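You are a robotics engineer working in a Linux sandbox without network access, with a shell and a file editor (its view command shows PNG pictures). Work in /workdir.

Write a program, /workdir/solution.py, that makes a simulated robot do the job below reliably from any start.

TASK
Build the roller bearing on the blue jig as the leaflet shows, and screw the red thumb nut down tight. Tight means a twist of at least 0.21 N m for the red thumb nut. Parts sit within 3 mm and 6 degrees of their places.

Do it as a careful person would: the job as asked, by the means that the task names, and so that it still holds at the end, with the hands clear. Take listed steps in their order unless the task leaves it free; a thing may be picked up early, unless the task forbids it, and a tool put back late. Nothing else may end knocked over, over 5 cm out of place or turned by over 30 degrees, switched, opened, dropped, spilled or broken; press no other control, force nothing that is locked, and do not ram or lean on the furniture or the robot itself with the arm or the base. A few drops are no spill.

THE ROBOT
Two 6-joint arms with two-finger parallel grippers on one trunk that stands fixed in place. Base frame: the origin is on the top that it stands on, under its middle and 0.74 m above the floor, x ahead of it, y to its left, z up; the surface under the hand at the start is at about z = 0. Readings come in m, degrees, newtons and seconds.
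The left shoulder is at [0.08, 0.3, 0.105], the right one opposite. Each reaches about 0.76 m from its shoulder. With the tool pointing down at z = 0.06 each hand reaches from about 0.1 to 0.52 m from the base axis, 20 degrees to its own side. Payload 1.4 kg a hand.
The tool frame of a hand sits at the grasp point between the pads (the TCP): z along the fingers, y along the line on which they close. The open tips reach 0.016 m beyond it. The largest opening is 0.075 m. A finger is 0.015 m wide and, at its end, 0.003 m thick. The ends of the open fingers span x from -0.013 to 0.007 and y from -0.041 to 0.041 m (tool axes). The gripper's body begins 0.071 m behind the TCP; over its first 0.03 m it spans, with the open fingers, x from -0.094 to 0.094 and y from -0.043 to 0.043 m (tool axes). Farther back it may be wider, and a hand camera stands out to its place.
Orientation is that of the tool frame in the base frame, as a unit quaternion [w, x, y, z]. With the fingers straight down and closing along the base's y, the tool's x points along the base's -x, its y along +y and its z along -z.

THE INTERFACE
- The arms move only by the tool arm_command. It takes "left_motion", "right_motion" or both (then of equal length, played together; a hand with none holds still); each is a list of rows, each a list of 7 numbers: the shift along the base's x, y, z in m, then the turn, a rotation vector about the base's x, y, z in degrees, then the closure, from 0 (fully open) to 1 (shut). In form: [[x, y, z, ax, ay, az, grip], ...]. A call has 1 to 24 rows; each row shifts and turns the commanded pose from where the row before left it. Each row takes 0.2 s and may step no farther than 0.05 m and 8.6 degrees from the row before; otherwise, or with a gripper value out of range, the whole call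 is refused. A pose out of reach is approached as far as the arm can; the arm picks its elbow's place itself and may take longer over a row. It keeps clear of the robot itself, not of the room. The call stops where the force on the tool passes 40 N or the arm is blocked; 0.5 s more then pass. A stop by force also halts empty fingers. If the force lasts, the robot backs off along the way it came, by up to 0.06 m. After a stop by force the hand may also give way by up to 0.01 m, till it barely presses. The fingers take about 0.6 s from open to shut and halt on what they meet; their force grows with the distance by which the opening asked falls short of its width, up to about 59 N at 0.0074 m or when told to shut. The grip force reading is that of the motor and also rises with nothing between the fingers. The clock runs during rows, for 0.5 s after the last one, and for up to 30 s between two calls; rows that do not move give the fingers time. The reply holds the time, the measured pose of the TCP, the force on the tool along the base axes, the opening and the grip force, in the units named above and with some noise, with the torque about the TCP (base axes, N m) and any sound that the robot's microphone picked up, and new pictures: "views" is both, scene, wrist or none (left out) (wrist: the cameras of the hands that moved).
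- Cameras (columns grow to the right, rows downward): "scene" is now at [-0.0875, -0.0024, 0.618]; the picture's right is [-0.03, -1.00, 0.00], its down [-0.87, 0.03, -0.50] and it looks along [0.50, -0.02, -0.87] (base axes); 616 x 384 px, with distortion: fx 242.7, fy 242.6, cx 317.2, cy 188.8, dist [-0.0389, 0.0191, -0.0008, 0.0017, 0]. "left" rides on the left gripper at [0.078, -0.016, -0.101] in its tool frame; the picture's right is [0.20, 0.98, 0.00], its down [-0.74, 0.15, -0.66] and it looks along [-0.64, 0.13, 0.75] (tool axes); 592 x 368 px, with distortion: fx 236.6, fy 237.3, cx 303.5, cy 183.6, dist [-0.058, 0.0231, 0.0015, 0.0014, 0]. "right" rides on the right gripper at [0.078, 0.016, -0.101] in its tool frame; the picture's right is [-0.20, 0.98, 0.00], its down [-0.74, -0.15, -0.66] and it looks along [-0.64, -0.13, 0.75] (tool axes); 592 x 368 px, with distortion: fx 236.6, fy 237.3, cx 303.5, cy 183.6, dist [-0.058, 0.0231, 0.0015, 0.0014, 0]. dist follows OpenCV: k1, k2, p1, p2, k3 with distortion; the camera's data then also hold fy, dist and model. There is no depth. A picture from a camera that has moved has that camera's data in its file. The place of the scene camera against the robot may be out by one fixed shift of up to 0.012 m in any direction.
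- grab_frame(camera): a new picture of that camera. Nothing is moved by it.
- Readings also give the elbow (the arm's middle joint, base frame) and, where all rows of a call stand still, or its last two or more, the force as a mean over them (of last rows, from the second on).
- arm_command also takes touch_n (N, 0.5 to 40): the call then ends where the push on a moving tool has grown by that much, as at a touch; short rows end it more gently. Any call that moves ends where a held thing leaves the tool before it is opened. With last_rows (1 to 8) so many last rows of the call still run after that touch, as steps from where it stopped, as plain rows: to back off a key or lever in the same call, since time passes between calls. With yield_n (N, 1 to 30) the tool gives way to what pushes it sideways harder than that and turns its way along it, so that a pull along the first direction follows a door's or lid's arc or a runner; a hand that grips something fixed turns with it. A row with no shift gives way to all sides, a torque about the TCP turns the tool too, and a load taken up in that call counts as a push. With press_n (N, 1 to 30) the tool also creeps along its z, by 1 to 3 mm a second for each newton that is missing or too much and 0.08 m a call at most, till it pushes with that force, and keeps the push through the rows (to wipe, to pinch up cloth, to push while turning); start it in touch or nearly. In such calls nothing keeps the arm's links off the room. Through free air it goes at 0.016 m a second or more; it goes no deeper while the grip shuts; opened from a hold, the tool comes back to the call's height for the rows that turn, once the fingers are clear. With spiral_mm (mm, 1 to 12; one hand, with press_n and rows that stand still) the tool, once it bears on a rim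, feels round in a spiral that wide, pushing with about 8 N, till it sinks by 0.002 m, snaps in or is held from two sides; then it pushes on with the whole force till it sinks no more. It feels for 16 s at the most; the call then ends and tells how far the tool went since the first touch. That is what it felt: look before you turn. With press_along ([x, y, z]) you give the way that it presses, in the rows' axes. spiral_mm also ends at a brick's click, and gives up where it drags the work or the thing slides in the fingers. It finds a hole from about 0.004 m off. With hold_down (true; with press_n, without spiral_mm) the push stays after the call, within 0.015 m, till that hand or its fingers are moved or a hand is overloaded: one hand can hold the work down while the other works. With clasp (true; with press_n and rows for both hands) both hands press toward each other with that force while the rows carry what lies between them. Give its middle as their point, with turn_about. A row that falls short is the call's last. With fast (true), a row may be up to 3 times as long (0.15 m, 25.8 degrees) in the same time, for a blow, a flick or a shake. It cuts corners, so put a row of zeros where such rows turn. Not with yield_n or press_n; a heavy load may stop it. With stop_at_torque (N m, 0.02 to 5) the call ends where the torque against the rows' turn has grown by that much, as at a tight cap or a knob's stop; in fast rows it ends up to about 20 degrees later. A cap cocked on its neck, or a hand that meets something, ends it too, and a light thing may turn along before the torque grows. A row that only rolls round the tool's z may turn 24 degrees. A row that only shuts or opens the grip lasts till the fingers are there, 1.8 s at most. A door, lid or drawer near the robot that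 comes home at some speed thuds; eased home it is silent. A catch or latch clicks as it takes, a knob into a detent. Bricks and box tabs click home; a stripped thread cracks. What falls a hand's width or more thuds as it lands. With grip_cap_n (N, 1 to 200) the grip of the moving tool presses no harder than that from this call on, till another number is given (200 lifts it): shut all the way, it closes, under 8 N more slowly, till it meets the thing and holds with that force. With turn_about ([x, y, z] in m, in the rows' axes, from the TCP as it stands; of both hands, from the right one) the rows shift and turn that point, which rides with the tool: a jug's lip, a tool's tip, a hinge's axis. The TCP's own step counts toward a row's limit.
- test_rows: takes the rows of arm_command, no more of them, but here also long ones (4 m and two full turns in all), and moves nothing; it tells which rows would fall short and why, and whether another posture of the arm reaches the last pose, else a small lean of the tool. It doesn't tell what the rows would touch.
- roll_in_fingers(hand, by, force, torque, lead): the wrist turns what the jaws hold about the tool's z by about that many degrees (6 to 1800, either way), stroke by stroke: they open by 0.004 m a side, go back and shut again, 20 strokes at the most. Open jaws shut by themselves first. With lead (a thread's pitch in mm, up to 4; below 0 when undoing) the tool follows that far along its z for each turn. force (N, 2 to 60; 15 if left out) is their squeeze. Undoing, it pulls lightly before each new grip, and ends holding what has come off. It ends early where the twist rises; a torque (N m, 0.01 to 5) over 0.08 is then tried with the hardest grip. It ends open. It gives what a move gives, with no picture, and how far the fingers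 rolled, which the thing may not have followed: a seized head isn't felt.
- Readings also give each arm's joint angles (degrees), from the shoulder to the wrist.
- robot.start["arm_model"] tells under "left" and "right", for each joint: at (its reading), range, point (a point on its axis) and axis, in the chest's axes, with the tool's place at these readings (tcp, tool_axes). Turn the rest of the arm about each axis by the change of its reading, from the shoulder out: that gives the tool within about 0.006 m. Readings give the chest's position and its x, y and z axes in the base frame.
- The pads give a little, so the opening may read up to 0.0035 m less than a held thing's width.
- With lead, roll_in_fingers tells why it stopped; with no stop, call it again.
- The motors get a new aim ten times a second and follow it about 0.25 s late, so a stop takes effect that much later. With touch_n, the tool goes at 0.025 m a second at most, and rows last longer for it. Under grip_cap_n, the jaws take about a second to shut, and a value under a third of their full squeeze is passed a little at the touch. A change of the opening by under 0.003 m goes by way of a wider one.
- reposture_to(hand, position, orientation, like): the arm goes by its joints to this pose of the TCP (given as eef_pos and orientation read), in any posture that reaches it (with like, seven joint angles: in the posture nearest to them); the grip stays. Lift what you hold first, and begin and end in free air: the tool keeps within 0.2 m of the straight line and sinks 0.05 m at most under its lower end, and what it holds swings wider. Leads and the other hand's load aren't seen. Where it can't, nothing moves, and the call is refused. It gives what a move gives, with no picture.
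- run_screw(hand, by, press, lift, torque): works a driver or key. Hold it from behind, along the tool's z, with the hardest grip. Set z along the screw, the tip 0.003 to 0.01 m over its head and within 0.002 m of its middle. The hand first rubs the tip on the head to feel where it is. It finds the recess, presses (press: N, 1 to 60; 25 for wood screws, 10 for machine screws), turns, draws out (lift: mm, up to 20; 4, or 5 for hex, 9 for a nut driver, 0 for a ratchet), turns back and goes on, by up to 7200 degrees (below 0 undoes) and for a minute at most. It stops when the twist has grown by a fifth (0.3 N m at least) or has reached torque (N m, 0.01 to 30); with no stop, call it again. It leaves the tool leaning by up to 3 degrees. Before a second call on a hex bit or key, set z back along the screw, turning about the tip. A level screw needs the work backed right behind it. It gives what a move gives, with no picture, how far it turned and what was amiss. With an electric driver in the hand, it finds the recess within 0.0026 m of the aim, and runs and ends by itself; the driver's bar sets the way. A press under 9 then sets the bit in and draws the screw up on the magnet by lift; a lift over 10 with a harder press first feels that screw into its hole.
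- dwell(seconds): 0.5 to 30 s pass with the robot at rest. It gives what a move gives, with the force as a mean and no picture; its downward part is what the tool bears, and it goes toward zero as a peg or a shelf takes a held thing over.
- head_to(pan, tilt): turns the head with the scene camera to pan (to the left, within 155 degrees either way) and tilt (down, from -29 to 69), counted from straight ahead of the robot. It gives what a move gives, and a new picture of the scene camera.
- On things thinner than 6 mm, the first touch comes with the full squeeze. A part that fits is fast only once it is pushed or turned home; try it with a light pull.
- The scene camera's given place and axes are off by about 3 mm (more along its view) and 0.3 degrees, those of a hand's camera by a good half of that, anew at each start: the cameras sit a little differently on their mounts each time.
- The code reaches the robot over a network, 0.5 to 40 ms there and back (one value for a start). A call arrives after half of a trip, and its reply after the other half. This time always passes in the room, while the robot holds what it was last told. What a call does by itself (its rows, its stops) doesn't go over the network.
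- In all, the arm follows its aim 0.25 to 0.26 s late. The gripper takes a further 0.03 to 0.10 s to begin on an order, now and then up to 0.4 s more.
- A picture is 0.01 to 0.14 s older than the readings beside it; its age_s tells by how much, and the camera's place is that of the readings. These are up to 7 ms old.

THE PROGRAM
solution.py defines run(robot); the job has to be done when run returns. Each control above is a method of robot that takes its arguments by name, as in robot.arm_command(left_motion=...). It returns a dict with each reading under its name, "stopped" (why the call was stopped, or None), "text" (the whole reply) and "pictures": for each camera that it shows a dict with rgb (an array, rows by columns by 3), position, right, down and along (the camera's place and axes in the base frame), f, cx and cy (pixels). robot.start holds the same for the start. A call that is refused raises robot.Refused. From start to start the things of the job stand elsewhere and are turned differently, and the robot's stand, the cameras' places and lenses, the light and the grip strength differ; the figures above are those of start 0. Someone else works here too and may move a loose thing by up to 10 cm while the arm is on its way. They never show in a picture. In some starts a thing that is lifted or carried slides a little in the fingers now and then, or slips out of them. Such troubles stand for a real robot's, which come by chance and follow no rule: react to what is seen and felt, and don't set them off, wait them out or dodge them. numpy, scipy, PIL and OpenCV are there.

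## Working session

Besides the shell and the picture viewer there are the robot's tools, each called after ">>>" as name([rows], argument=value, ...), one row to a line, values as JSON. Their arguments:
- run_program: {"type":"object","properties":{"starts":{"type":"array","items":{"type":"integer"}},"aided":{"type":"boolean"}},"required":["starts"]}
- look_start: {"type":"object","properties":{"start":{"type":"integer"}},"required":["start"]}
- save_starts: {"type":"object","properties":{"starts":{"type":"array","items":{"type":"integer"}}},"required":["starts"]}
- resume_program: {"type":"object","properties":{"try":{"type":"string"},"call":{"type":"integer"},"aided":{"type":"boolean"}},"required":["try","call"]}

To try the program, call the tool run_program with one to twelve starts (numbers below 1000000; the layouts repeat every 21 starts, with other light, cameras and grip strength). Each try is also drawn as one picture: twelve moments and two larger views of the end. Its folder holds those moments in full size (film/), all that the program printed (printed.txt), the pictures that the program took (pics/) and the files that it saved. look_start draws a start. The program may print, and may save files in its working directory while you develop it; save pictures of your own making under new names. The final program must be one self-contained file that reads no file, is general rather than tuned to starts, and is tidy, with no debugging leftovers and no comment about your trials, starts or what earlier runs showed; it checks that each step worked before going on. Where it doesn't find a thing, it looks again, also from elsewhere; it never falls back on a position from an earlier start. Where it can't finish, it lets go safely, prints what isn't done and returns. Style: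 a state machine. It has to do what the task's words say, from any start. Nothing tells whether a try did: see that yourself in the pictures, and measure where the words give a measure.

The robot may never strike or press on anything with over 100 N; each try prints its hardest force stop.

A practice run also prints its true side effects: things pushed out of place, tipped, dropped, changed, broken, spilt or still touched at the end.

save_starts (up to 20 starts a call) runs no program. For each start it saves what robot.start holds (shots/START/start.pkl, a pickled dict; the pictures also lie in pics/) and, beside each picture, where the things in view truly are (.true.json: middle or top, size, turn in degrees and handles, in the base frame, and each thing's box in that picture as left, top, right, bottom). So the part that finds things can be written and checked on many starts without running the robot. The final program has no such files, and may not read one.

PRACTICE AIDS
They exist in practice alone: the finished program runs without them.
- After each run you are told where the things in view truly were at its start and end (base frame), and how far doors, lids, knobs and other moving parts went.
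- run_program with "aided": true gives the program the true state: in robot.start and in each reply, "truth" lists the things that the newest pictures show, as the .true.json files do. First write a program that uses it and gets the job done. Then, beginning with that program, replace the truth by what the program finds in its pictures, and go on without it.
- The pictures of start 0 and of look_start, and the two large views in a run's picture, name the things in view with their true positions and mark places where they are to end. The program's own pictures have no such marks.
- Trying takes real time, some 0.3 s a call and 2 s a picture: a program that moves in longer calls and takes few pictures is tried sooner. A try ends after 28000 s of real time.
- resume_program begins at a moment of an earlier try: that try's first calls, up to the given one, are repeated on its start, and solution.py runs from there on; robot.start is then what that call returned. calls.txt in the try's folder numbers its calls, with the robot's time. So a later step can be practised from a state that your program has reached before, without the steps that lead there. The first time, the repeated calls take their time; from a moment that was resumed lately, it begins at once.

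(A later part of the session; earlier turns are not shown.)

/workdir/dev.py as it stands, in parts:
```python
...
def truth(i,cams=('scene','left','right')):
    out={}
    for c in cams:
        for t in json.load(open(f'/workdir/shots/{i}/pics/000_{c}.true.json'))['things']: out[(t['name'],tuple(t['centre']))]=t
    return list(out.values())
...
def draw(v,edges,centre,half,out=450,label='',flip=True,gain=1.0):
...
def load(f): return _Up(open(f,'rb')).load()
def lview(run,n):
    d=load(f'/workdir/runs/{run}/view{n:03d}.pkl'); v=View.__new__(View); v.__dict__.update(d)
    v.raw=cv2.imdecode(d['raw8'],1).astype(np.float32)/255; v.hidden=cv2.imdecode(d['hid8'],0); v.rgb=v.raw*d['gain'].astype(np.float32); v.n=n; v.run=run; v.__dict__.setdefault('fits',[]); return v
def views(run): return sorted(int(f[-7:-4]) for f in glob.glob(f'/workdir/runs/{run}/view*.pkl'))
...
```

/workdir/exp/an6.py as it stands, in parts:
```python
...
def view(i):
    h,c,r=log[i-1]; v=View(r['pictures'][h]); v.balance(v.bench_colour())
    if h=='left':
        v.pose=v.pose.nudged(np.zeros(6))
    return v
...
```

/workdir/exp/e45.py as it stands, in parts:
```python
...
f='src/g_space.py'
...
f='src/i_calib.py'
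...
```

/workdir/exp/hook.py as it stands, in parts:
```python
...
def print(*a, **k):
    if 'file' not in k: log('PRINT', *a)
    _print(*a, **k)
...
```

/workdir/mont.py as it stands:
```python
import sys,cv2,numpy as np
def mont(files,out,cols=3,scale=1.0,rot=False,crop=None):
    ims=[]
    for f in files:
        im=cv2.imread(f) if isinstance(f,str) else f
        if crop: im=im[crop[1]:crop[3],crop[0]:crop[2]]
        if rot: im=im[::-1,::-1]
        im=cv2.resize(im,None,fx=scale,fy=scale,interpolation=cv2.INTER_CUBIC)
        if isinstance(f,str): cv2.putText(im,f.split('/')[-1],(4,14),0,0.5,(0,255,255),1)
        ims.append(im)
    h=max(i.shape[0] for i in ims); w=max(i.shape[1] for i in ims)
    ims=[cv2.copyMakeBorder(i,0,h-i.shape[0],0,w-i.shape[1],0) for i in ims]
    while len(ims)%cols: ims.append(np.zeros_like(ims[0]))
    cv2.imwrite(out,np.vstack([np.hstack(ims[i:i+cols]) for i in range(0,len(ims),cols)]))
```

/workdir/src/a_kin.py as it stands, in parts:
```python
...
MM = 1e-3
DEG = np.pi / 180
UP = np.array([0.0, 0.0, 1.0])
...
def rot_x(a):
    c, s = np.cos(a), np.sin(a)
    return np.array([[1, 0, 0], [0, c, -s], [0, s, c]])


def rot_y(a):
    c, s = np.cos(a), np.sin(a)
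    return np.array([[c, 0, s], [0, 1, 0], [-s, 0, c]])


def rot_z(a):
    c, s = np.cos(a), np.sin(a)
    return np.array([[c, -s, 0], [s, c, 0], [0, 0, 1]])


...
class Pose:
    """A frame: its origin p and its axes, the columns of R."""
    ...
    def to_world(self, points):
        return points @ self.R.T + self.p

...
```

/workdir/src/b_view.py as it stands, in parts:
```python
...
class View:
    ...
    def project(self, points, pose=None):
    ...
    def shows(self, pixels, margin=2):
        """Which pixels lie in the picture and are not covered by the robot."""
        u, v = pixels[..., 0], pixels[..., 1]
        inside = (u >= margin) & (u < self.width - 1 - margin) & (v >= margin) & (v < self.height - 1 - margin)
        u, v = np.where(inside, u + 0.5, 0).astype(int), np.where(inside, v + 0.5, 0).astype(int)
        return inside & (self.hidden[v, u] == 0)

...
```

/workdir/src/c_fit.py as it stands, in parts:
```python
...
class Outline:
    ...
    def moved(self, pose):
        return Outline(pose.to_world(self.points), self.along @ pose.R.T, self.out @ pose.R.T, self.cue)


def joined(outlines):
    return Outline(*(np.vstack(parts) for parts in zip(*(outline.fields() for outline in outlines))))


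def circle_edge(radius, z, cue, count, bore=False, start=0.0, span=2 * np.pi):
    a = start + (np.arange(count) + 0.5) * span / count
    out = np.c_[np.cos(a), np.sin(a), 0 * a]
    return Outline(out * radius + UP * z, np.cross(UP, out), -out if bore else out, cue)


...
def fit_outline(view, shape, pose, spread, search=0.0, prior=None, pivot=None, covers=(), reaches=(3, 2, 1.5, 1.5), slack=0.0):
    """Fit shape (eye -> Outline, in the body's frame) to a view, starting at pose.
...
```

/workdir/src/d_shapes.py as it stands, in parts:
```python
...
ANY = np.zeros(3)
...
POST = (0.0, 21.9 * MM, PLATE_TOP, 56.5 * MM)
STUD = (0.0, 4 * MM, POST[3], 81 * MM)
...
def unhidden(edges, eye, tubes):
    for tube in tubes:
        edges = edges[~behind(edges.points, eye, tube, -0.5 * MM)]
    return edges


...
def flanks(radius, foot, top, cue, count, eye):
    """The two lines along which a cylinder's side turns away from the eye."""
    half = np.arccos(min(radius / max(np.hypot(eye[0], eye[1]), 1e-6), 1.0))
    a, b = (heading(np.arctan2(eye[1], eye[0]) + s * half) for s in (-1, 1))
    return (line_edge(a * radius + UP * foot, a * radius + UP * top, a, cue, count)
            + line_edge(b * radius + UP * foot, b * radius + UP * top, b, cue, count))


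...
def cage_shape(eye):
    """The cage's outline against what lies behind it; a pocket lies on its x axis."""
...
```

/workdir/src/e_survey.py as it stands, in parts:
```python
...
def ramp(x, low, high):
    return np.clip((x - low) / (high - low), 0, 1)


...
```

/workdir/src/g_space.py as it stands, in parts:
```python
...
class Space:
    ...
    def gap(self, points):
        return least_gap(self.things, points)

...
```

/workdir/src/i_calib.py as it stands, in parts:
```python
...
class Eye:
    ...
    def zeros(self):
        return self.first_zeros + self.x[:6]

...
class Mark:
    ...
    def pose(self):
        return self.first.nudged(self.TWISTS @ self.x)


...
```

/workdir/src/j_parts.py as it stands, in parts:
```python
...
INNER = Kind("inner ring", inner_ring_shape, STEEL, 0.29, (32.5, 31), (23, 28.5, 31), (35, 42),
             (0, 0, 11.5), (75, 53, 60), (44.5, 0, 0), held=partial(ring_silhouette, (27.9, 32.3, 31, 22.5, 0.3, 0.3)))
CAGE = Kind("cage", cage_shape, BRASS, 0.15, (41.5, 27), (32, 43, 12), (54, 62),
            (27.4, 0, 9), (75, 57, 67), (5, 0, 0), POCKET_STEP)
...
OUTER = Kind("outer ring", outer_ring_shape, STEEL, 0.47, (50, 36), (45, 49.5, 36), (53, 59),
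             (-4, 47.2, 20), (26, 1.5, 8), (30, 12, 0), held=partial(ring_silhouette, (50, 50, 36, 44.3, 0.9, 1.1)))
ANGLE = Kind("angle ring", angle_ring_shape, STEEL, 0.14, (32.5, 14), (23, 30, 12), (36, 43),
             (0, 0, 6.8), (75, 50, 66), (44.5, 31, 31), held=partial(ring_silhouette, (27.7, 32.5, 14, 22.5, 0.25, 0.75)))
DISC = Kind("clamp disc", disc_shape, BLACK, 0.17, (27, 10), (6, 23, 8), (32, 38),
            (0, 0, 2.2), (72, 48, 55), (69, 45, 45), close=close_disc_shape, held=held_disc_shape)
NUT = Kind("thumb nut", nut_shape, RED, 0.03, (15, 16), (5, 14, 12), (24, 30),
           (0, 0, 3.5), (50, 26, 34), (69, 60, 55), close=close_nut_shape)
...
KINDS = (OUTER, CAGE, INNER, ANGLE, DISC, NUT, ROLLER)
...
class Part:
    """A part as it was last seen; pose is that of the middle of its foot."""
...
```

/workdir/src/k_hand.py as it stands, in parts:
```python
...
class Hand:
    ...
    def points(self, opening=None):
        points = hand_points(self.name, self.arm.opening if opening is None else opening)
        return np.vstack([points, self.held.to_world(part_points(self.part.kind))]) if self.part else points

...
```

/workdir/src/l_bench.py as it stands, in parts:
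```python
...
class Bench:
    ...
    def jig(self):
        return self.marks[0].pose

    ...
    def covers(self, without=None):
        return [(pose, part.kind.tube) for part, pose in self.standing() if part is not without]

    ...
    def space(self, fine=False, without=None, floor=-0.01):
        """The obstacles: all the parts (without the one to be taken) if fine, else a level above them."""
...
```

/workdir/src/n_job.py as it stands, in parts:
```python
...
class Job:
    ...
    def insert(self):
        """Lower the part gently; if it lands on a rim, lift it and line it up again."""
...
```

```bash
cd /workdir && cat > exp/q21.py <<'E'
# crops of dropped parts
import sys,re; sys.path.insert(0,'/workdir')
from dev import *
NAME={'inner ring': 'ribbed inner ring', 'cage': 'brass cage', 'outer ring': 'wide outer ring', 'angle ring': 'thin angle ring', 'clamp disc': 'clamp disc', 'thumb nut': 'red thumb nut'}
ims=[]
for run in sys.argv[1:]:
    L=open(f'/workdir/runs/{run}/trace.txt').read()
    for m in re.finditer(r'\[ *(\d+) +[\d.]+\] DROP (.*?) want',L):
        n,k=int(m[1]),m[2]; got=[]
        for i in [i for i in views(run) if i>n][:8]:
            v=lview(run,i)
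            if v.kind is not None: break
            T=v.truth['things'] if isinstance(v.truth,dict) else v.truth
            t=[t for t in T if t['name']==NAME[k]]
            if t and v.shows(v.project(np.array(t[0]['centre'])[None]),20).all(): got.append((np.linalg.norm(v.pose.p-t[0]['centre']),i,v,t[0]))
        if not got: print(run,k,'unseen'); continue
        t=got[0][3]; print(run,n,k,(np.array(t['centre'])-got[0][2].jig.p).round(3),'tilt',t['tilt'],t['foot_top_z'],len(got))
        got.sort(key=lambda g:g[0])
        for g in (got*2)[:2]: ims.append(draw(g[2],[],g[3]['centre'],0.075,260,f'{run[4:]} {g[1]} t{g[3]["tilt"]}'))
mont(ims,'v/a.png',6)
E
python3 exp/q21.py $(ls runs | grep ^041)
```

```text
041_start0 64 outer ring [0.086 0.052 0.029] tilt 1 [0.009, 0.049] 7
041_start1 61 angle ring [0.029 0.128 0.007] tilt 180 [0.0, 0.014] 5
041_start1 clamp disc unseen
041_start1 thumb nut unseen
041_start10 18 inner ring [-0.002  0.096  0.031] tilt 98 [-0.012, 0.073] 6
041_start11 25 inner ring [0.087 0.039 0.023] tilt 164 [-0.003, 0.048] 7
041_start12 35 cage [-0.004 -0.001  0.025] tilt 0 [0.012, 0.039] 6
041_start12 42 outer ring [0.012 0.079 0.036] tilt 24 [-0.003, 0.075] 7
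041_start13 19 inner ring [0.08  0.13  0.016] tilt 0 [0.0, 0.031] 4
041_start13 43 cage [-0.051 -0.102  0.041] tilt 90 [-0.009, 0.091] 4
041_start2 54 outer ring [0.038 0.079 0.031] tilt 1 [0.012, 0.051] 6
041_start3 34 cage [-0.015  0.125  0.013] tilt 180 [0.0, 0.027] 5
041_start5 19 inner ring [-0.035  0.043  0.028] tilt 0 [0.012, 0.043] 8
041_start6 61 outer ring [-0.013 -0.013  0.045] tilt 19 [0.01, 0.081] 7
041_start7 33 cage [0.027 0.089 0.042] tilt 91 [-0.017, 0.1] 5
041_start9 19 inner ring [0.199 0.058 0.03 ] tilt 98 [-0.009, 0.069] 3
```

View /workdir/v/a.png

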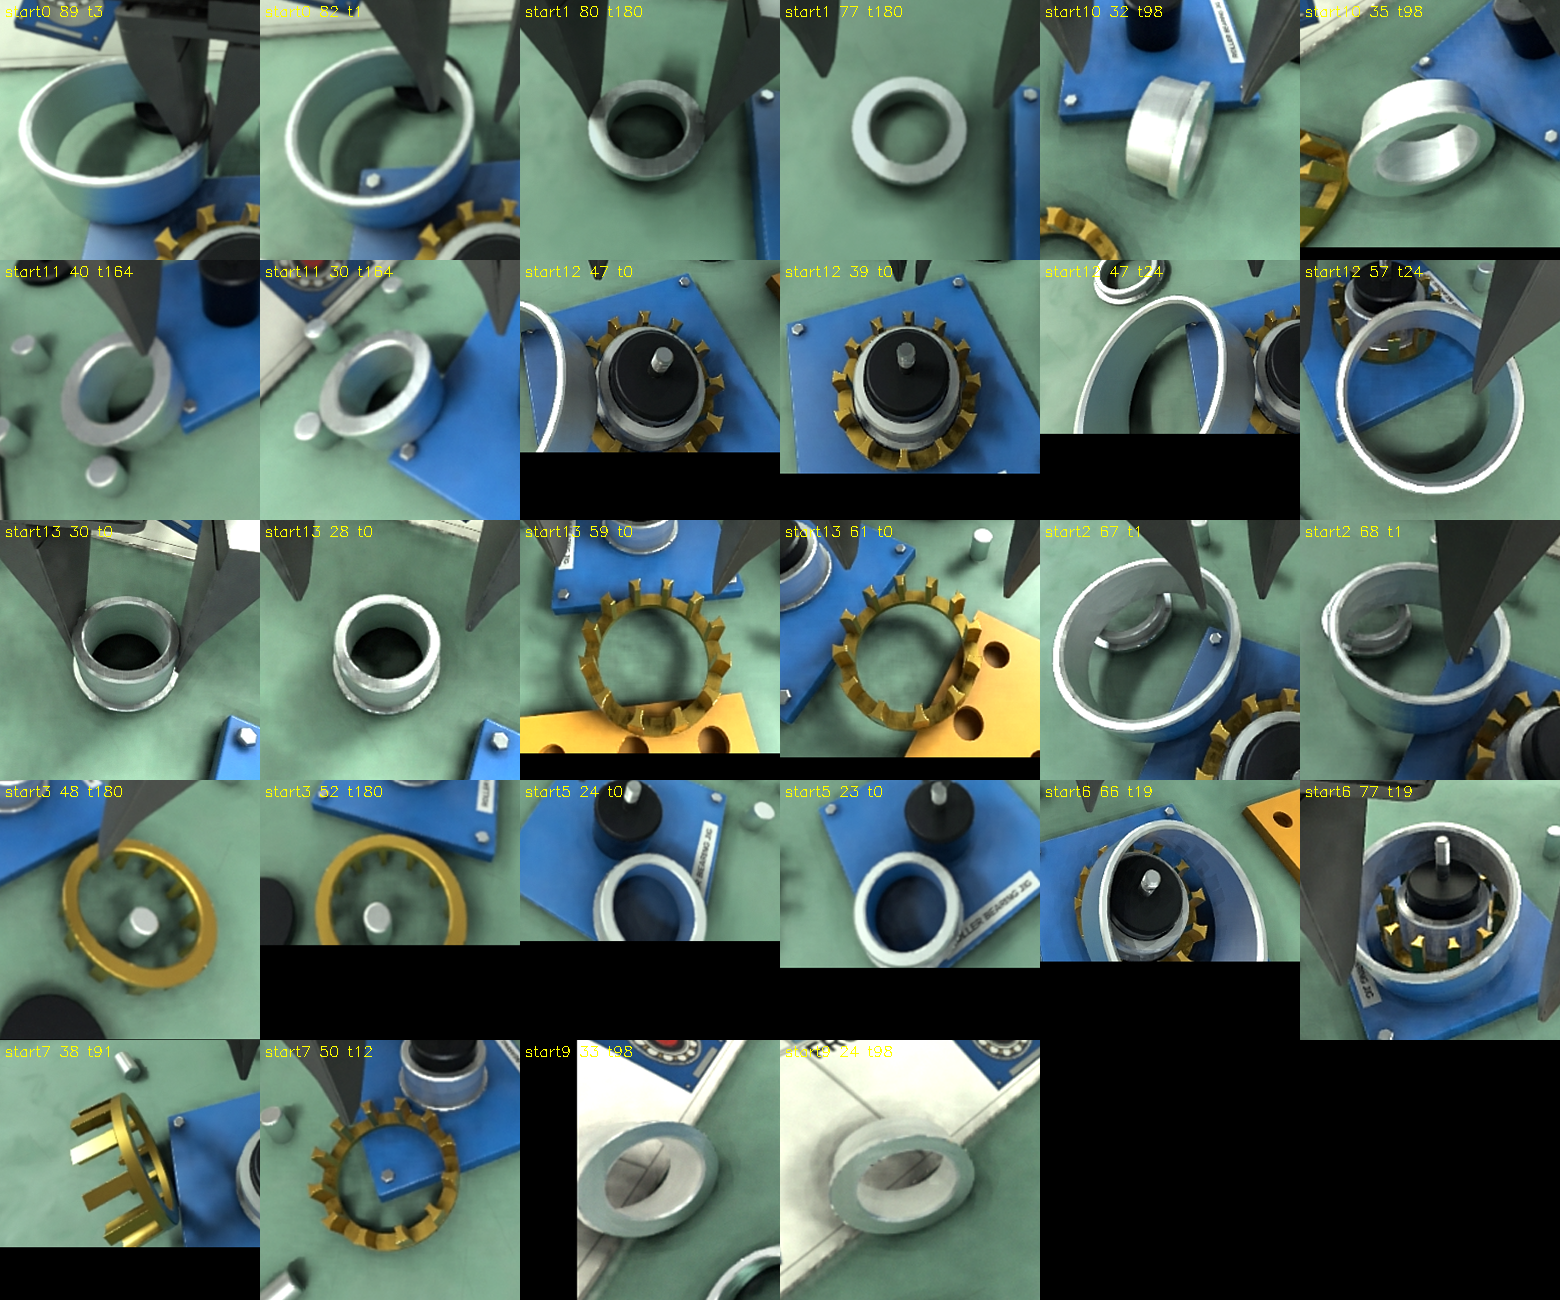

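```bash
cd /workdir && cp -r src bak/src_i && cat src/b_view.py src/g_space.py && sed -n 1,60p src/e_survey.py && sed -n 1,110p src/a_kin.py
```

```text
# --------------------------------------------------------------------------
# Pictures
# --------------------------------------------------------------------------

BENCH_GREEN = np.array([0.50, 0.66, 0.555])


class View:
    """A picture with its camera; colours are balanced on the green bench."""

    def __init__(self, picture, pose=None):
        self.focal = np.array([picture["f"], picture.get("fy", picture["f"])])
        self.middle = np.array([picture["cx"], picture["cy"]])
        self.dist = np.array(picture.get("dist", np.zeros(5)), float)
        axes = np.array([picture["right"], picture["down"], picture["along"]]).T
        self.told = Pose(picture["position"], Rotation.from_matrix(axes).as_matrix())
        self.pose = pose or self.told
        self.raw = np.asarray(picture["rgb"], np.float32) / 255
        self.height, self.width = self.raw.shape[:2]
        self.hidden = np.zeros((self.height, self.width), np.uint8)
        self.rgb = self.raw

    def bench_colour(self):
        """The commonest greenish colour where the picture shows the bench's plane."""
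        v, u = np.mgrid[2:self.height:4, 2:self.width:4].reshape(2, -1)
        rays = self.rays(np.c_[u, v])
        colours = self.raw[v, u][(rays[:, 2] < -0.5 * np.linalg.norm(rays, axis=1))] + 0.01
        ratio = np.log(colours[:, 1:2] / colours[:, ::2])
        green = (ratio.sum(1) > 0.2) & (ratio.min(1) > -0.02) & (ratio.max(1) < 0.7)
        green &= (colours[:, 1] > 0.2) & (colours[:, 1] < 0.97)
        return np.median(colours[green], axis=0) if green.sum() > 200 else None

    def balance(self, bench):
        self.rgb = self.raw * (BENCH_GREEN / bench).astype(np.float32)
        return self

    def project(self, points, pose=None):
        c = (pose or self.pose).to_local(points)
        depth = np.maximum(c[..., 2], 1e-3)
        x, y = c[..., 0] / depth, c[..., 1] / depth
        k1, k2, p1, p2, k3 = self.dist
        r = np.minimum(x * x + y * y, 4.0)
        g = 1 + r * (k1 + r * (k2 + r * k3))
        return np.stack([x * g + 2 * p1 * x * y + p2 * (r + 2 * x * x),
                         y * g + 2 * p2 * x * y + p1 * (r + 2 * y * y)], -1) * self.focal + self.middle

    def rays(self, pixels):
        seen = (np.asarray(pixels, float) - self.middle) / self.focal
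        true = cv2.undistortPoints(seen.reshape(-1, 1, 2), np.eye(3), self.dist).reshape(-1, 2)
        return np.c_[true, np.ones(len(true))] @ self.pose.R.T

    def on_plane(self, pixels, z):
        rays = self.rays(pixels)
        return self.pose.p + rays * ((z - self.pose.p[2]) / np.minimum(rays[:, 2], -1e-6))[:, None]

    def shows(self, pixels, margin=2):
        """Which pixels lie in the picture and are not covered by the robot."""
        u, v = pixels[..., 0], pixels[..., 1]
        inside = (u >= margin) & (u < self.width - 1 - margin) & (v >= margin) & (v < self.height - 1 - margin)
        u, v = np.where(inside, u + 0.5, 0).astype(int), np.where(inside, v + 0.5, 0).astype(int)
        return inside & (self.hidden[v, u] == 0)

    def sample(self, pixels, smooth=False):
        """The colours at pixels, an array of rows by columns by 2."""
        return cv2.remap(self.rgb, pixels.astype(np.float32), None,
                         cv2.INTER_CUBIC if smooth else cv2.INTER_LINEAR, borderMode=cv2.BORDER_REPLICATE)

    def hide(self, corners, margin=2):
        """Mark the convex body with these corners as covering the picture."""
        corners = corners[self.pose.to_local(corners)[:, 2] > 0.01]
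        if len(corners) >= 3:
            hull = cv2.convexHull(np.clip(self.project(corners), -3000, 3000).round().astype(np.int32))
            cv2.fillConvexPoly(self.hidden, hull, 1)
            cv2.polylines(self.hidden, [hull], True, 1, 2 * margin + 1)


# --------------------------------------------------------------------------
# Free space and ways through it
# --------------------------------------------------------------------------

CLUTTER_TOP = 0.04


def hand_points(hand, opening):
    """Points all over the hand, in the tool's frame."""
    z = np.array([16.5, 11, 6, 0, -6, -12, -20, -30, -41, -52, -60]) * MM
    x0, x1, thick = (np.interp(-z, -FINGER_SECTIONS[:, 0], FINGER_SECTIONS[:, k]) for k in (1, 2, 3))
    fingers = [np.c_[x0 + (x1 - x0) * along, s * (opening / 2 + thick * across), z]
               for along in (0, 0.33, 0.67, 1) for across in (0, 1) for s in (1, -1)]
    body = block(np.linspace(-0.097, 0.0, 5), np.linspace(-0.049, 0.049, 5), (-0.061, -0.1))
    camera = np.array([0.085, -0.02 * SIDE[hand], -0.113])
    return np.vstack(fingers + [body, camera + SPHERE * 0.017, np.linspace(camera, (-0.02, 0, -0.135), 5)])


def capsule_gap(points, a, b, radius):
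    t = np.clip(((points - a) * (b - a)).sum(-1) / ((b - a) ** 2).sum(-1), 0, 1)
    return np.linalg.norm(points - a - t[..., None] * (b - a), axis=-1) - radius


def capsule(a, b, radius):
    return lambda p: capsule_gap(p, a, b, radius)


def column(place, radius, top):
    return lambda p: np.maximum(np.hypot(p[..., 0] - place[0], p[..., 1] - place[1]) - radius, p[..., 2] - top)


def slab(pose, half, top):
    return lambda p: np.maximum((np.abs(pose.to_local(p)[..., :2]) - half).max(-1), p[..., 2] - top)


def leaflet_wedge(pose, margin):
    top = LEAFLET_SLANT * np.cos(LEAFLET_LEAN)
    normals = np.array([(-np.cos(LEAFLET_LEAN), 0, np.sin(LEAFLET_LEAN)), (1, 0, 0), (0, 1, 0), (0, -1, 0), (0, 0, 1)])
    sides = np.array([0, LEAFLET_DEPTH, LEAFLET_HALF, LEAFLET_HALF, top]) + margin
    return lambda p: (pose.to_local(p) @ normals.T - sides).max(-1)


STAND = ([capsule(*TRUNK_AXIS, TRUNK_RADIUS), column(np.zeros(3), TRUNK_FOOT, 0.046)]
         + [slab(Pose(arm_base(hand)), MOUNT_HALF, MOUNT_TOP) for hand in SIDE])


def arm_obstacles(hand, foot, q):
    tool = forward(hand, q)
    links = arm_capsules(hand, q) + [(*tool.to_world(block((-0.05, 0.05), [0], [-0.1])), 0.07),
                                     (*tool.to_world(np.array([(-0.01, 0, -0.06), (0.0, 0, -0.01)])), 0.045)]
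    return [capsule(foot.to_world(a), foot.to_world(b), radius + 4 * MM) for a, b, radius in links]


def least_gap(obstacles, points):
    return np.min([obstacle(points) for obstacle in obstacles], axis=0)


def arm_gap(obstacles, hand, foot, postures, points, exposed):
    """The least gap of an arm from the obstacles and of these points on its tool from its own upper arm.

    Of the points, only the exposed ones count against the obstacles.
    """
    cloud = np.array([forward(hand, q).to_world(points) for q in postures])
    links = [arm_capsules(hand, q) for q in postures]
    a, b, radius = (np.array([[link[k] for link in arm] for arm in links]) for k in range(3))
    beads = a[:, 2:, None] + (b - a)[:, 2:, None] * np.linspace(0, 1, 4)[:, None]
    own = [capsule_gap(cloud, a[:, k, None], b[:, k, None], radius[0, k]).min() for k in (0, 1)]
    return min(least_gap(obstacles, foot.to_world(cloud[:, exposed])).min(),
               (least_gap(obstacles, foot.to_world(beads)) - radius[:, 2:, None]).min(), *own)


class Space:
    """What an arm must not touch: things as they truly stand, and the robot's body as the robot itself reckons it.

    Each obstacle gives the points' distances from it.
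    """

    def __init__(self, floor, things):
        self.things, self.body = [lambda p: p[..., 2] - floor] + things + STAND, list(STAND)

    def add_arm(self, eye, q):
        self.things += arm_obstacles(eye.hand, eye.foot, q + eye.zeros)
        self.body += arm_obstacles(eye.hand, Pose(), q)

    def gap(self, points):
        return least_gap(self.things, points)

    def room(self, eye, postures, points, among_parts=False):
        """The least gap of an arm in these postures; among the parts, the fingers may come close to things."""
        return min(arm_gap(self.things, eye.hand, eye.foot, postures + eye.zeros, points, points[:, 2] < (-0.06 if among_parts else 1)),
                   arm_gap(self.body, eye.hand, Pose(), postures, points, slice(None)))


def between(a, b, step):
    """Postures from a (left out) to b, no joint turning by more than step at a time."""
    count = max(1, int(np.ceil(np.abs((b - a) / step).max())))
    return [a + (b - a) * k / count for k in range(1, count + 1)]


JOINT_COST = np.array([1.0, 1.0, 0.8, 0.5, 0.5, 0.25])


def find_way(space, eye, start, goal, points, margin=0.012):
    """Postures that lead from start to goal by straight joint moves; None if there are none."""
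    margin = min(margin, space.room(eye, [start, goal], points) - 2 * MM)

    def free(a, b):
        postures = between(a, b, 3 * DEG / JOINT_COST)
        return all(space.room(eye, part, points) >= margin for part in (postures[::-4], postures))

    def length(way):
        return sum(np.linalg.norm((b - a) * JOINT_COST) for a, b in zip([start] + way, way))

    def drawn_in(swing, roll):
        for reach, height, pitch in ((0.3, 0.16, 10), (0.36, 0.2, 30), (0.24, 0.15, 0), (0.3, 0.25, 30), (0.4, 0.38, 70)):
            place = arm_base(eye.hand) * [1, 1, 0] + heading(swing) * reach + UP * height
            q = inverse(eye.hand, Pose(place, tool_axes(swing, pitch * DEG)))
            if joint_room(q) > 0:
                yield np.r_[q[:5], roll]

    if free(start, goal):
        return [goal]
    middle, up = (start + goal) / 2, np.array([0, -1, 0, 0, 0, 0]) * DEG
    ways = [[middle + lift * up, goal] for lift in (5, 10, 20)]
    ways += [[start + lift * up, goal + lift * up, goal] for lift in (10, 20)]
    vias = [via for q in (start, middle, goal) for via in drawn_in(q[0], q[5])]
    ways += [way for via in vias for way in ([via, goal], [via, goal + 15 * up, goal], [start + 15 * up, via, goal])]
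    ways += [[a, b, goal] for a, b in zip(drawn_in(start[0], start[5]), drawn_in(goal[0], goal[5]))]
    ways += [[a, b, goal] for a, b in zip(drawn_in(start[0], 0.0), drawn_in(goal[0], 0.0))]
    return next((way for way in sorted(ways, key=length) if all(map(free, [start] + way, way))), None)


# --------------------------------------------------------------------------
# Finding things on the bench
# --------------------------------------------------------------------------


def ramp(x, low, high):
    return np.clip((x - low) / (high - low), 0, 1)


class Plan:
    """A view laid flat on the level z, with soft maps of what colour each cell is."""

    def __init__(self, view, z, middle=(0.4, 0.0), half=(0.52, 0.78), cell=2 * MM):
        self.z, self.cell = z, cell
        self.corner = np.array(middle[:2]) - half
        x, y = (self.corner[k] + cell * np.arange(int(2 * half[k] / cell) + 1) for k in (0, 1))
        self.points = np.stack(np.broadcast_arrays(x[:, None], y[None, :], z), -1)
        pixels = view.project(self.points)
        self.seen = view.shows(pixels) & (view.pose.to_local(self.points)[..., 2] > 0.03)
        self.rgb = view.sample(pixels)
        r, g, b = np.moveaxis(np.log(self.rgb + 0.03), -1, 0)
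        self.light = self.rgb.mean(2)
        self.green, self.blue, self.warm, self.red = g - (r + b) / 2, b - g, r - b, r - g

    def bench(self):
        return ramp(self.green, 0.03, 0.12) * ramp(self.warm, 0.3, 0.12) * ramp(self.blue, 0.05, -0.05)

    def kernel(self, inside, reach):
        """A mean over the cells for which inside(x, y) holds."""
        t = np.arange(-int(reach / self.cell) - 1, int(reach / self.cell) + 2) * self.cell
        mask = inside(t[:, None], t[None, :]).astype(np.float32)
        return mask / mask.sum()

    def ring(self, bore, radius):
        return self.kernel(lambda x, y: (np.hypot(x, y) >= bore) & (np.hypot(x, y) <= radius), radius)

    def total(self, layer, kernel):
        return cv2.filter2D((layer * self.seen).astype(np.float32), -1, kernel, borderType=cv2.BORDER_CONSTANT)

    def mean(self, layer, kernel, least=0.5):
        """The mean of layer under the kernel, pulled to zero where too little of it is seen."""
        return self.total(layer, kernel) / np.maximum(self.total(1, kernel), least)

    def peaks(self, score, least, apart, most):
        size = 2 * int(apart / self.cell) + 1
        i, j = np.nonzero((score >= least) & (score == ndimage.maximum_filter(score, size)))
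        order = np.argsort(-score[i, j])[:most]
        return [(self.points[a, b] * [1, 1, 0], float(score[a, b])) for a, b in zip(i[order], j[order])]


ON_BENCH = np.array([10 * MM, 10 * MM, 0.1 * MM, 0.001, 0.001, 0.1])


def find_slab(view, shape, layer_of, radius, turn):
    """The best pose of a coloured plate whose outline repeats after turn."""
    plan = Plan(view, PLATE_TOP, cell=4 * MM)
    layer = layer_of(plan)
    score = plan.mean(layer, plan.ring(0.02, radius)) * (0.3 + plan.mean(plan.bench(), plan.ring(1.5 * radius, 1.8 * radius)))
"""Build the roller bearing on the blue jig and screw the red thumb nut tight.

The head camera finds the parts; the hand cameras measure each of them, the
part in the fingers and the jig from close by.  The job is a state machine
(class Job).  Lengths are in m and angles in radians unless a name says else.
"""
from dataclasses import dataclass
from functools import partial
from itertools import islice, product

import cv2
import numpy as np
from scipy import ndimage
from scipy.spatial import ConvexHull
from scipy.spatial.transform import Rotation

MM = 1e-3
DEG = np.pi / 180
UP = np.array([0.0, 0.0, 1.0])

# --------------------------------------------------------------------------
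# Poses and kinematics
# --------------------------------------------------------------------------


def rot_x(a):
    c, s = np.cos(a), np.sin(a)
    return np.array([[1, 0, 0], [0, c, -s], [0, s, c]])


def rot_y(a):
    c, s = np.cos(a), np.sin(a)
    return np.array([[c, 0, s], [0, 1, 0], [-s, 0, c]])


def rot_z(a):
    c, s = np.cos(a), np.sin(a)
    return np.array([[c, -s, 0], [s, c, 0], [0, 0, 1]])


def rot_vec(v):
    return cv2.Rodrigues(np.asarray(v, float))[0]


def vec_of(rot):
    return Rotation.from_matrix(rot).as_rotvec()


def wrap(a, period=2 * np.pi):
    return (a + period / 2) % period - period / 2


def unit(v):
    return v / (np.linalg.norm(v, axis=-1, keepdims=True) + 1e-12)


def heading(a):
    return np.array([np.cos(a), np.sin(a), 0.0])


def flat_distance(a, b):
    return float(np.hypot(a[0] - b[0], a[1] - b[1]))


class Pose:
    """A frame: its origin p and its axes, the columns of R."""

    def __init__(self, p=(0, 0, 0), R=None):
        self.p = np.array(p, float)
        self.R = np.eye(3) if R is None else R

    def __matmul__(self, other):
        return Pose(self.p + self.R @ other.p, self.R @ other.R)

    def inv(self):
        return Pose(-self.R.T @ self.p, self.R.T)

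    def to_world(self, points):
        return points @ self.R.T + self.p

    def to_local(self, points):
        return (points - self.p) @ self.R

    def shifted(self, step):
        return Pose(self.p + step, self.R)

    def nudged(self, twist):
        """Shifted by twist[:3] and turned about its origin by twist[3:]."""
        return Pose(self.p + twist[:3], rot_vec(twist[3:]) @ self.R)

    def twist_to(self, other):
        return np.r_[other.p - self.p, vec_of(other.R @ self.R.T)]

    @property
    def yaw(self):
        return float(np.arctan2(self.R[1, 0], self.R[0, 0]))

    @property
    def tilt(self):
        return float(np.arccos(np.clip(self.R[2, 2], -1, 1)))


FINGERS_DOWN = np.diag([-1.0, 1.0, -1.0])
FLANGE_TO_TOOL = np.array([[0, 0, 1.0], [0, 1, 0], [-1, 0, 0]])
WRIST_TO_TCP = np.array([0.044, 0.0, 0.1663])
SIDE = {"left": 1, "right": -1}
UPPER_ARM, FOREARM, WRIST_LINK = 0.264, np.array([0.245, 0.0, 0.06]), 0.074


def tool_axes(yaw, pitch=0.0, roll=0.0):
```

```bash
cd /workdir && cat > exp/t1.py <<'E'
import sys,re; sys.path.insert(0,'/workdir')
from dev import *
NAME={'inner ring': 'ribbed inner ring', 'cage': 'brass cage', 'outer ring': 'wide outer ring', 'angle ring': 'thin angle ring', 'clamp disc': 'clamp disc', 'thumb nut': 'red thumb nut'}
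def events(runs):
    for run in runs:
        L=open(f'/workdir/runs/{run}/trace.txt').read()
        for m in re.finditer(r'\[ *(\d+) +[\d.]+\] DROP (.*?) want',L):
            n,k=int(m[1]),m[2]; got=[]
            if k=='roller': continue
            for i in [i for i in views(run) if i>n][:8]:
                v=lview(run,i)
                if v.kind is not None: break
                T=v.truth['things'] if isinstance(v.truth,dict) else v.truth
                t=[t for t in T if t['name']==NAME[k]]
                got.append((v,t[0] if t else None))
            j=min(int(re.findall(r'job(\d+)',f)[0]) for f in glob.glob(f'/workdir/runs/{run}/job*.pkl') if int(re.findall(r'job(\d+)',f)[0])>n)
            job=load(f'/workdir/runs/{run}/job{j:03d}.pkl')[0]
            yield run,next(x for x in KINDS if x.name==k),job,got
E
cat > exp/t2.py <<'E'
exec(open('/workdir/exp/t1.py').read())
def turned_shape(sizes, eye):
    """A turned part from any side; sizes are in mm: its bore, then the radius and the top of each step."""
    bore, *steps = np.array(sizes) * MM
    tubes = [(bore, radius, foot, top) for radius, foot, top in zip(steps[::2], [0.0] + steps[1::2], steps[1::2])]
    edges = [circle_edge(bore, z, ANY, int(bore / (0.7 * MM)), bore=True) for z in (0.0, steps[-1])]
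    for _, radius, foot, top in tubes:
        edges += [circle_edge(radius, z, ANY, int(radius / (0.7 * MM))) for z in (foot, top)]
        edges.append(flanks(radius, foot, top, ANY, int((top - foot) / (4 * MM)), eye))
    return unhidden(joined(edges), eye, tubes)
def tumbled_cage_shape(eye):
    edges=cage_shape(eye)
    return edges[edges.points[:,2]>6*MM]+turned_shape((33.2,41.5,5),eye)
SH={INNER:partial(turned_shape,(22.6,32.3,5,28.8,31)),ANGLE:partial(turned_shape,(22.6,32.3,5,28,14)),OUTER:partial(turned_shape,(44.4,49.7,36)),DISC:partial(turned_shape,(4.6,26.8,10)),NUT:partial(turned_shape,(4.1,8,2.3,14.9,16)),CAGE:tumbled_cage_shape}
def half_sphere(count):
    k=np.arange(count); z=1-k/count; r=np.sqrt(1-z*z)
    return np.c_[r*np.cos(2.4*k),r*np.sin(2.4*k),z]
def frame_on(axis): return rot_z(np.arctan2(axis[1],axis[0]))@rot_y(np.arccos(np.clip(axis[2],-1,1)))
def hunt(view,kind,middle,space,half=0.15,cell=3*MM,most=6):
    ways=half_sphere(40)
    pad=int(np.hypot(kind.radius,kind.height/2)/cell)+2; n=int(half/cell)
    t=np.arange(-n-pad,n+pad+1)*cell; zs=np.arange(0,0.045+2*pad*cell,cell)
    cells=np.stack(np.meshgrid(zs,middle[0]+t,middle[1]+t,indexing='ij'),-1)[...,[1,2,0]]
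    pixels=view.project(cells).astype(np.float32); gap=space.gap(cells)
    shade=cv2.GaussianBlur(view.rgb@kind.cue.astype(np.float32),(0,0),0.7)
    gv,gu=np.gradient(shade); size=np.hypot(gu,gv)+1e-6
    strength=ramp(size,0.004,0.025)*(cv2.dilate(view.hidden,None)==0)
    v,u=np.mgrid[:view.height,:view.width]; x,y=((u-view.middle[0])/view.focal[0]).astype(np.float32),((v-view.middle[1])/view.focal[1]).astype(np.float32)
    vol=[]
    for a,b,c in (ways@view.pose.R).astype(np.float32):
        du,dv=a-c*x,b-c*y
        s=((du*gv-dv*gu)/size)**2/(du*du+dv*dv+1e-6)
        r=cv2.GaussianBlur(strength*(s**4-0.27),(0,0),0.8)
        vol.append(np.where(gap>-2.5*MM,cv2.remap(r,pixels.reshape(-1,len(t),2),None,cv2.INTER_LINEAR).reshape(gap.shape),np.float32(-1)))
    bore=max(kind.face[0],4.5*MM)
    ring=joined([circle_edge(r,s*kind.height/2,ANY,int(8+r/(2.5*MM))) for r in (bore,kind.face[1]) for s in (1,-1)])
    out=[]
    for axis in half_sphere(150):
        R=frame_on(axis); e=ring.moved(Pose(R=R)); low=-e.points[:,2].min()
        off=np.round((e.points+UP*low)/cell).astype(int)+[pad,pad,0]; w=np.abs(e.along@ways.T).argmax(1)
        tot=np.zeros((16,2*n+1,2*n+1),np.float32)
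        for (i,j,k),d in zip(off,w): tot+=vol[d][k:k+16,i:i+2*n+1,j:j+2*n+1]
        k,i,j=np.unravel_index(tot.argmax(),tot.shape)
        out.append((tot[k,i,j]/len(ring),Pose(cells[k,i+pad,j+pad]+UP*low,R)))
    out.sort(key=lambda o:-o[0])
    return out[:most]
def refine(view,kind,mid,covers):
    fits=[]
    for flip in (0,np.pi):
        poses=[mid@Pose(R=rot_x(flip)@rot_z(a))@Pose(-UP*kind.height/2) for a in np.arange(0,kind.turn+0.01,5*DEG)]
        for pose in poses:
            fits.append(fit_outline(view,SH[kind],pose,np.kron(np.eye(2),pose.R)*np.r_[[5*MM]*3,0.2,0.2,0.1 if kind.turn else 1e-4],pivot=mid.p,covers=covers,reaches=(4,3,2,2),slack=0.8*MM))
    return max(fits,key=lambda f:f.support*min(1,f.count/60))
if __name__=='__main__':
    ims=[]
    for run,kind,job,got in events(sys.argv[1:]):
        b=job.bench
        for v,t in got[:5]:
            if t is None or not v.shows(v.project(np.array(t['centre'])[None]),30).all(): continue
            t0=time.time(); c=np.array(t['centre'])
            H=hunt(v,kind,(c+b.jig.p)/2,b.space(True,Part(kind,Pose()),-0.001)); t1=time.time()
            F=[refine(v,kind,h[1],b.covers()+[(b.jig,POST),(b.jig,STUD)]) for h in H]; f=max(F,key=lambda f:f.support*min(1,f.count/60))
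            print(run,kind.name,v.n,'true tilt',t['tilt'],'| coarse',[(round(float(s),2),int(np.linalg.norm(p.p-c)*1e3)) for s,p in H[:3]],'| fit %.2f n%d err'%(f.support,f.count),((f.pose.to_world(UP*kind.height/2)-c)*1e3).round(),'tilt %.0f'%(f.pose.tilt/DEG),'%.1fs %.1fs'%(t1-t0,time.time()-t1))
            ims.append(draw(v,[f.edges],c,0.075,220,f'{run[9:]} {v.n} {f.support:.2f}'))
    mont(ims,'v/a.png',8)
E
time python3 exp/t2.py $(ls runs | grep ^041)
```

```text
041_start0 outer ring 68 true tilt 1 | coarse [(0.31, 2), (0.26, 27), (0.26, 23)] | fit 0.64 n124 err [ 1.  1. -1.] tilt 1 2.4s 0.4s
041_start0 outer ring 69 true tilt 1 | coarse [(0.36, 17), (0.3, 17), (0.29, 2)] | fit 0.72 n142 err [ 1.  1. -1.] tilt 1 2.3s 0.4s
041_start0 outer ring 73 true tilt 1 | coarse [(0.29, 17), (0.29, 18), (0.27, 2)] | fit 0.73 n134 err [ 1.  1. -1.] tilt 1 2.0s 0.3s
041_start0 outer ring 79 true tilt 1 | coarse [(0.29, 16), (0.28, 17), (0.28, 2)] | fit 0.76 n139 err [ 1.  2. -0.] tilt 179 1.9s 0.3s
041_start0 outer ring 80 true tilt 1 | coarse [(0.27, 2), (0.26, 32), (0.22, 24)] | fit 0.69 n129 err [ -5. -16.  25.] tilt 31 2.0s 0.3s
041_start1 angle ring 65 true tilt 180 | coarse [(0.37, 11), (0.36, 17), (0.35, 19)] | fit 0.87 n112 err [1. 1. 0.] tilt 179 1.2s 0.3s
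041_start1 angle ring 74 true tilt 180 | coarse [(0.34, 13), (0.31, 31), (0.3, 8)] | fit 0.83 n109 err [ 2.  1. -0.] tilt 179 1.3s 0.3s
041_start1 angle ring 75 true tilt 180 | coarse [(0.35, 10), (0.34, 6), (0.33, 6)] | fit 0.91 n104 err [1. 1. 1.] tilt 179 1.4s 0.3s
041_start1 angle ring 77 true tilt 180 | coarse [(0.37, 21), (0.36, 17), (0.35, 12)] | fit 0.82 n98 err [ 1.  1. -1.] tilt 179 1.4s 0.3sTraceback (most recent call last):
  File "/workdir/exp/t2.py", line 56, in <module>
    for run,kind,job,got in events(sys.argv[1:]):
                            ~~~~~~^^^^^^^^^^^^^^
  File "<string>", line 16, in events
ValueError: min() iterable argument is empty

real	0m19.622s
user	0m17.761s
sys	0m2.309s
```

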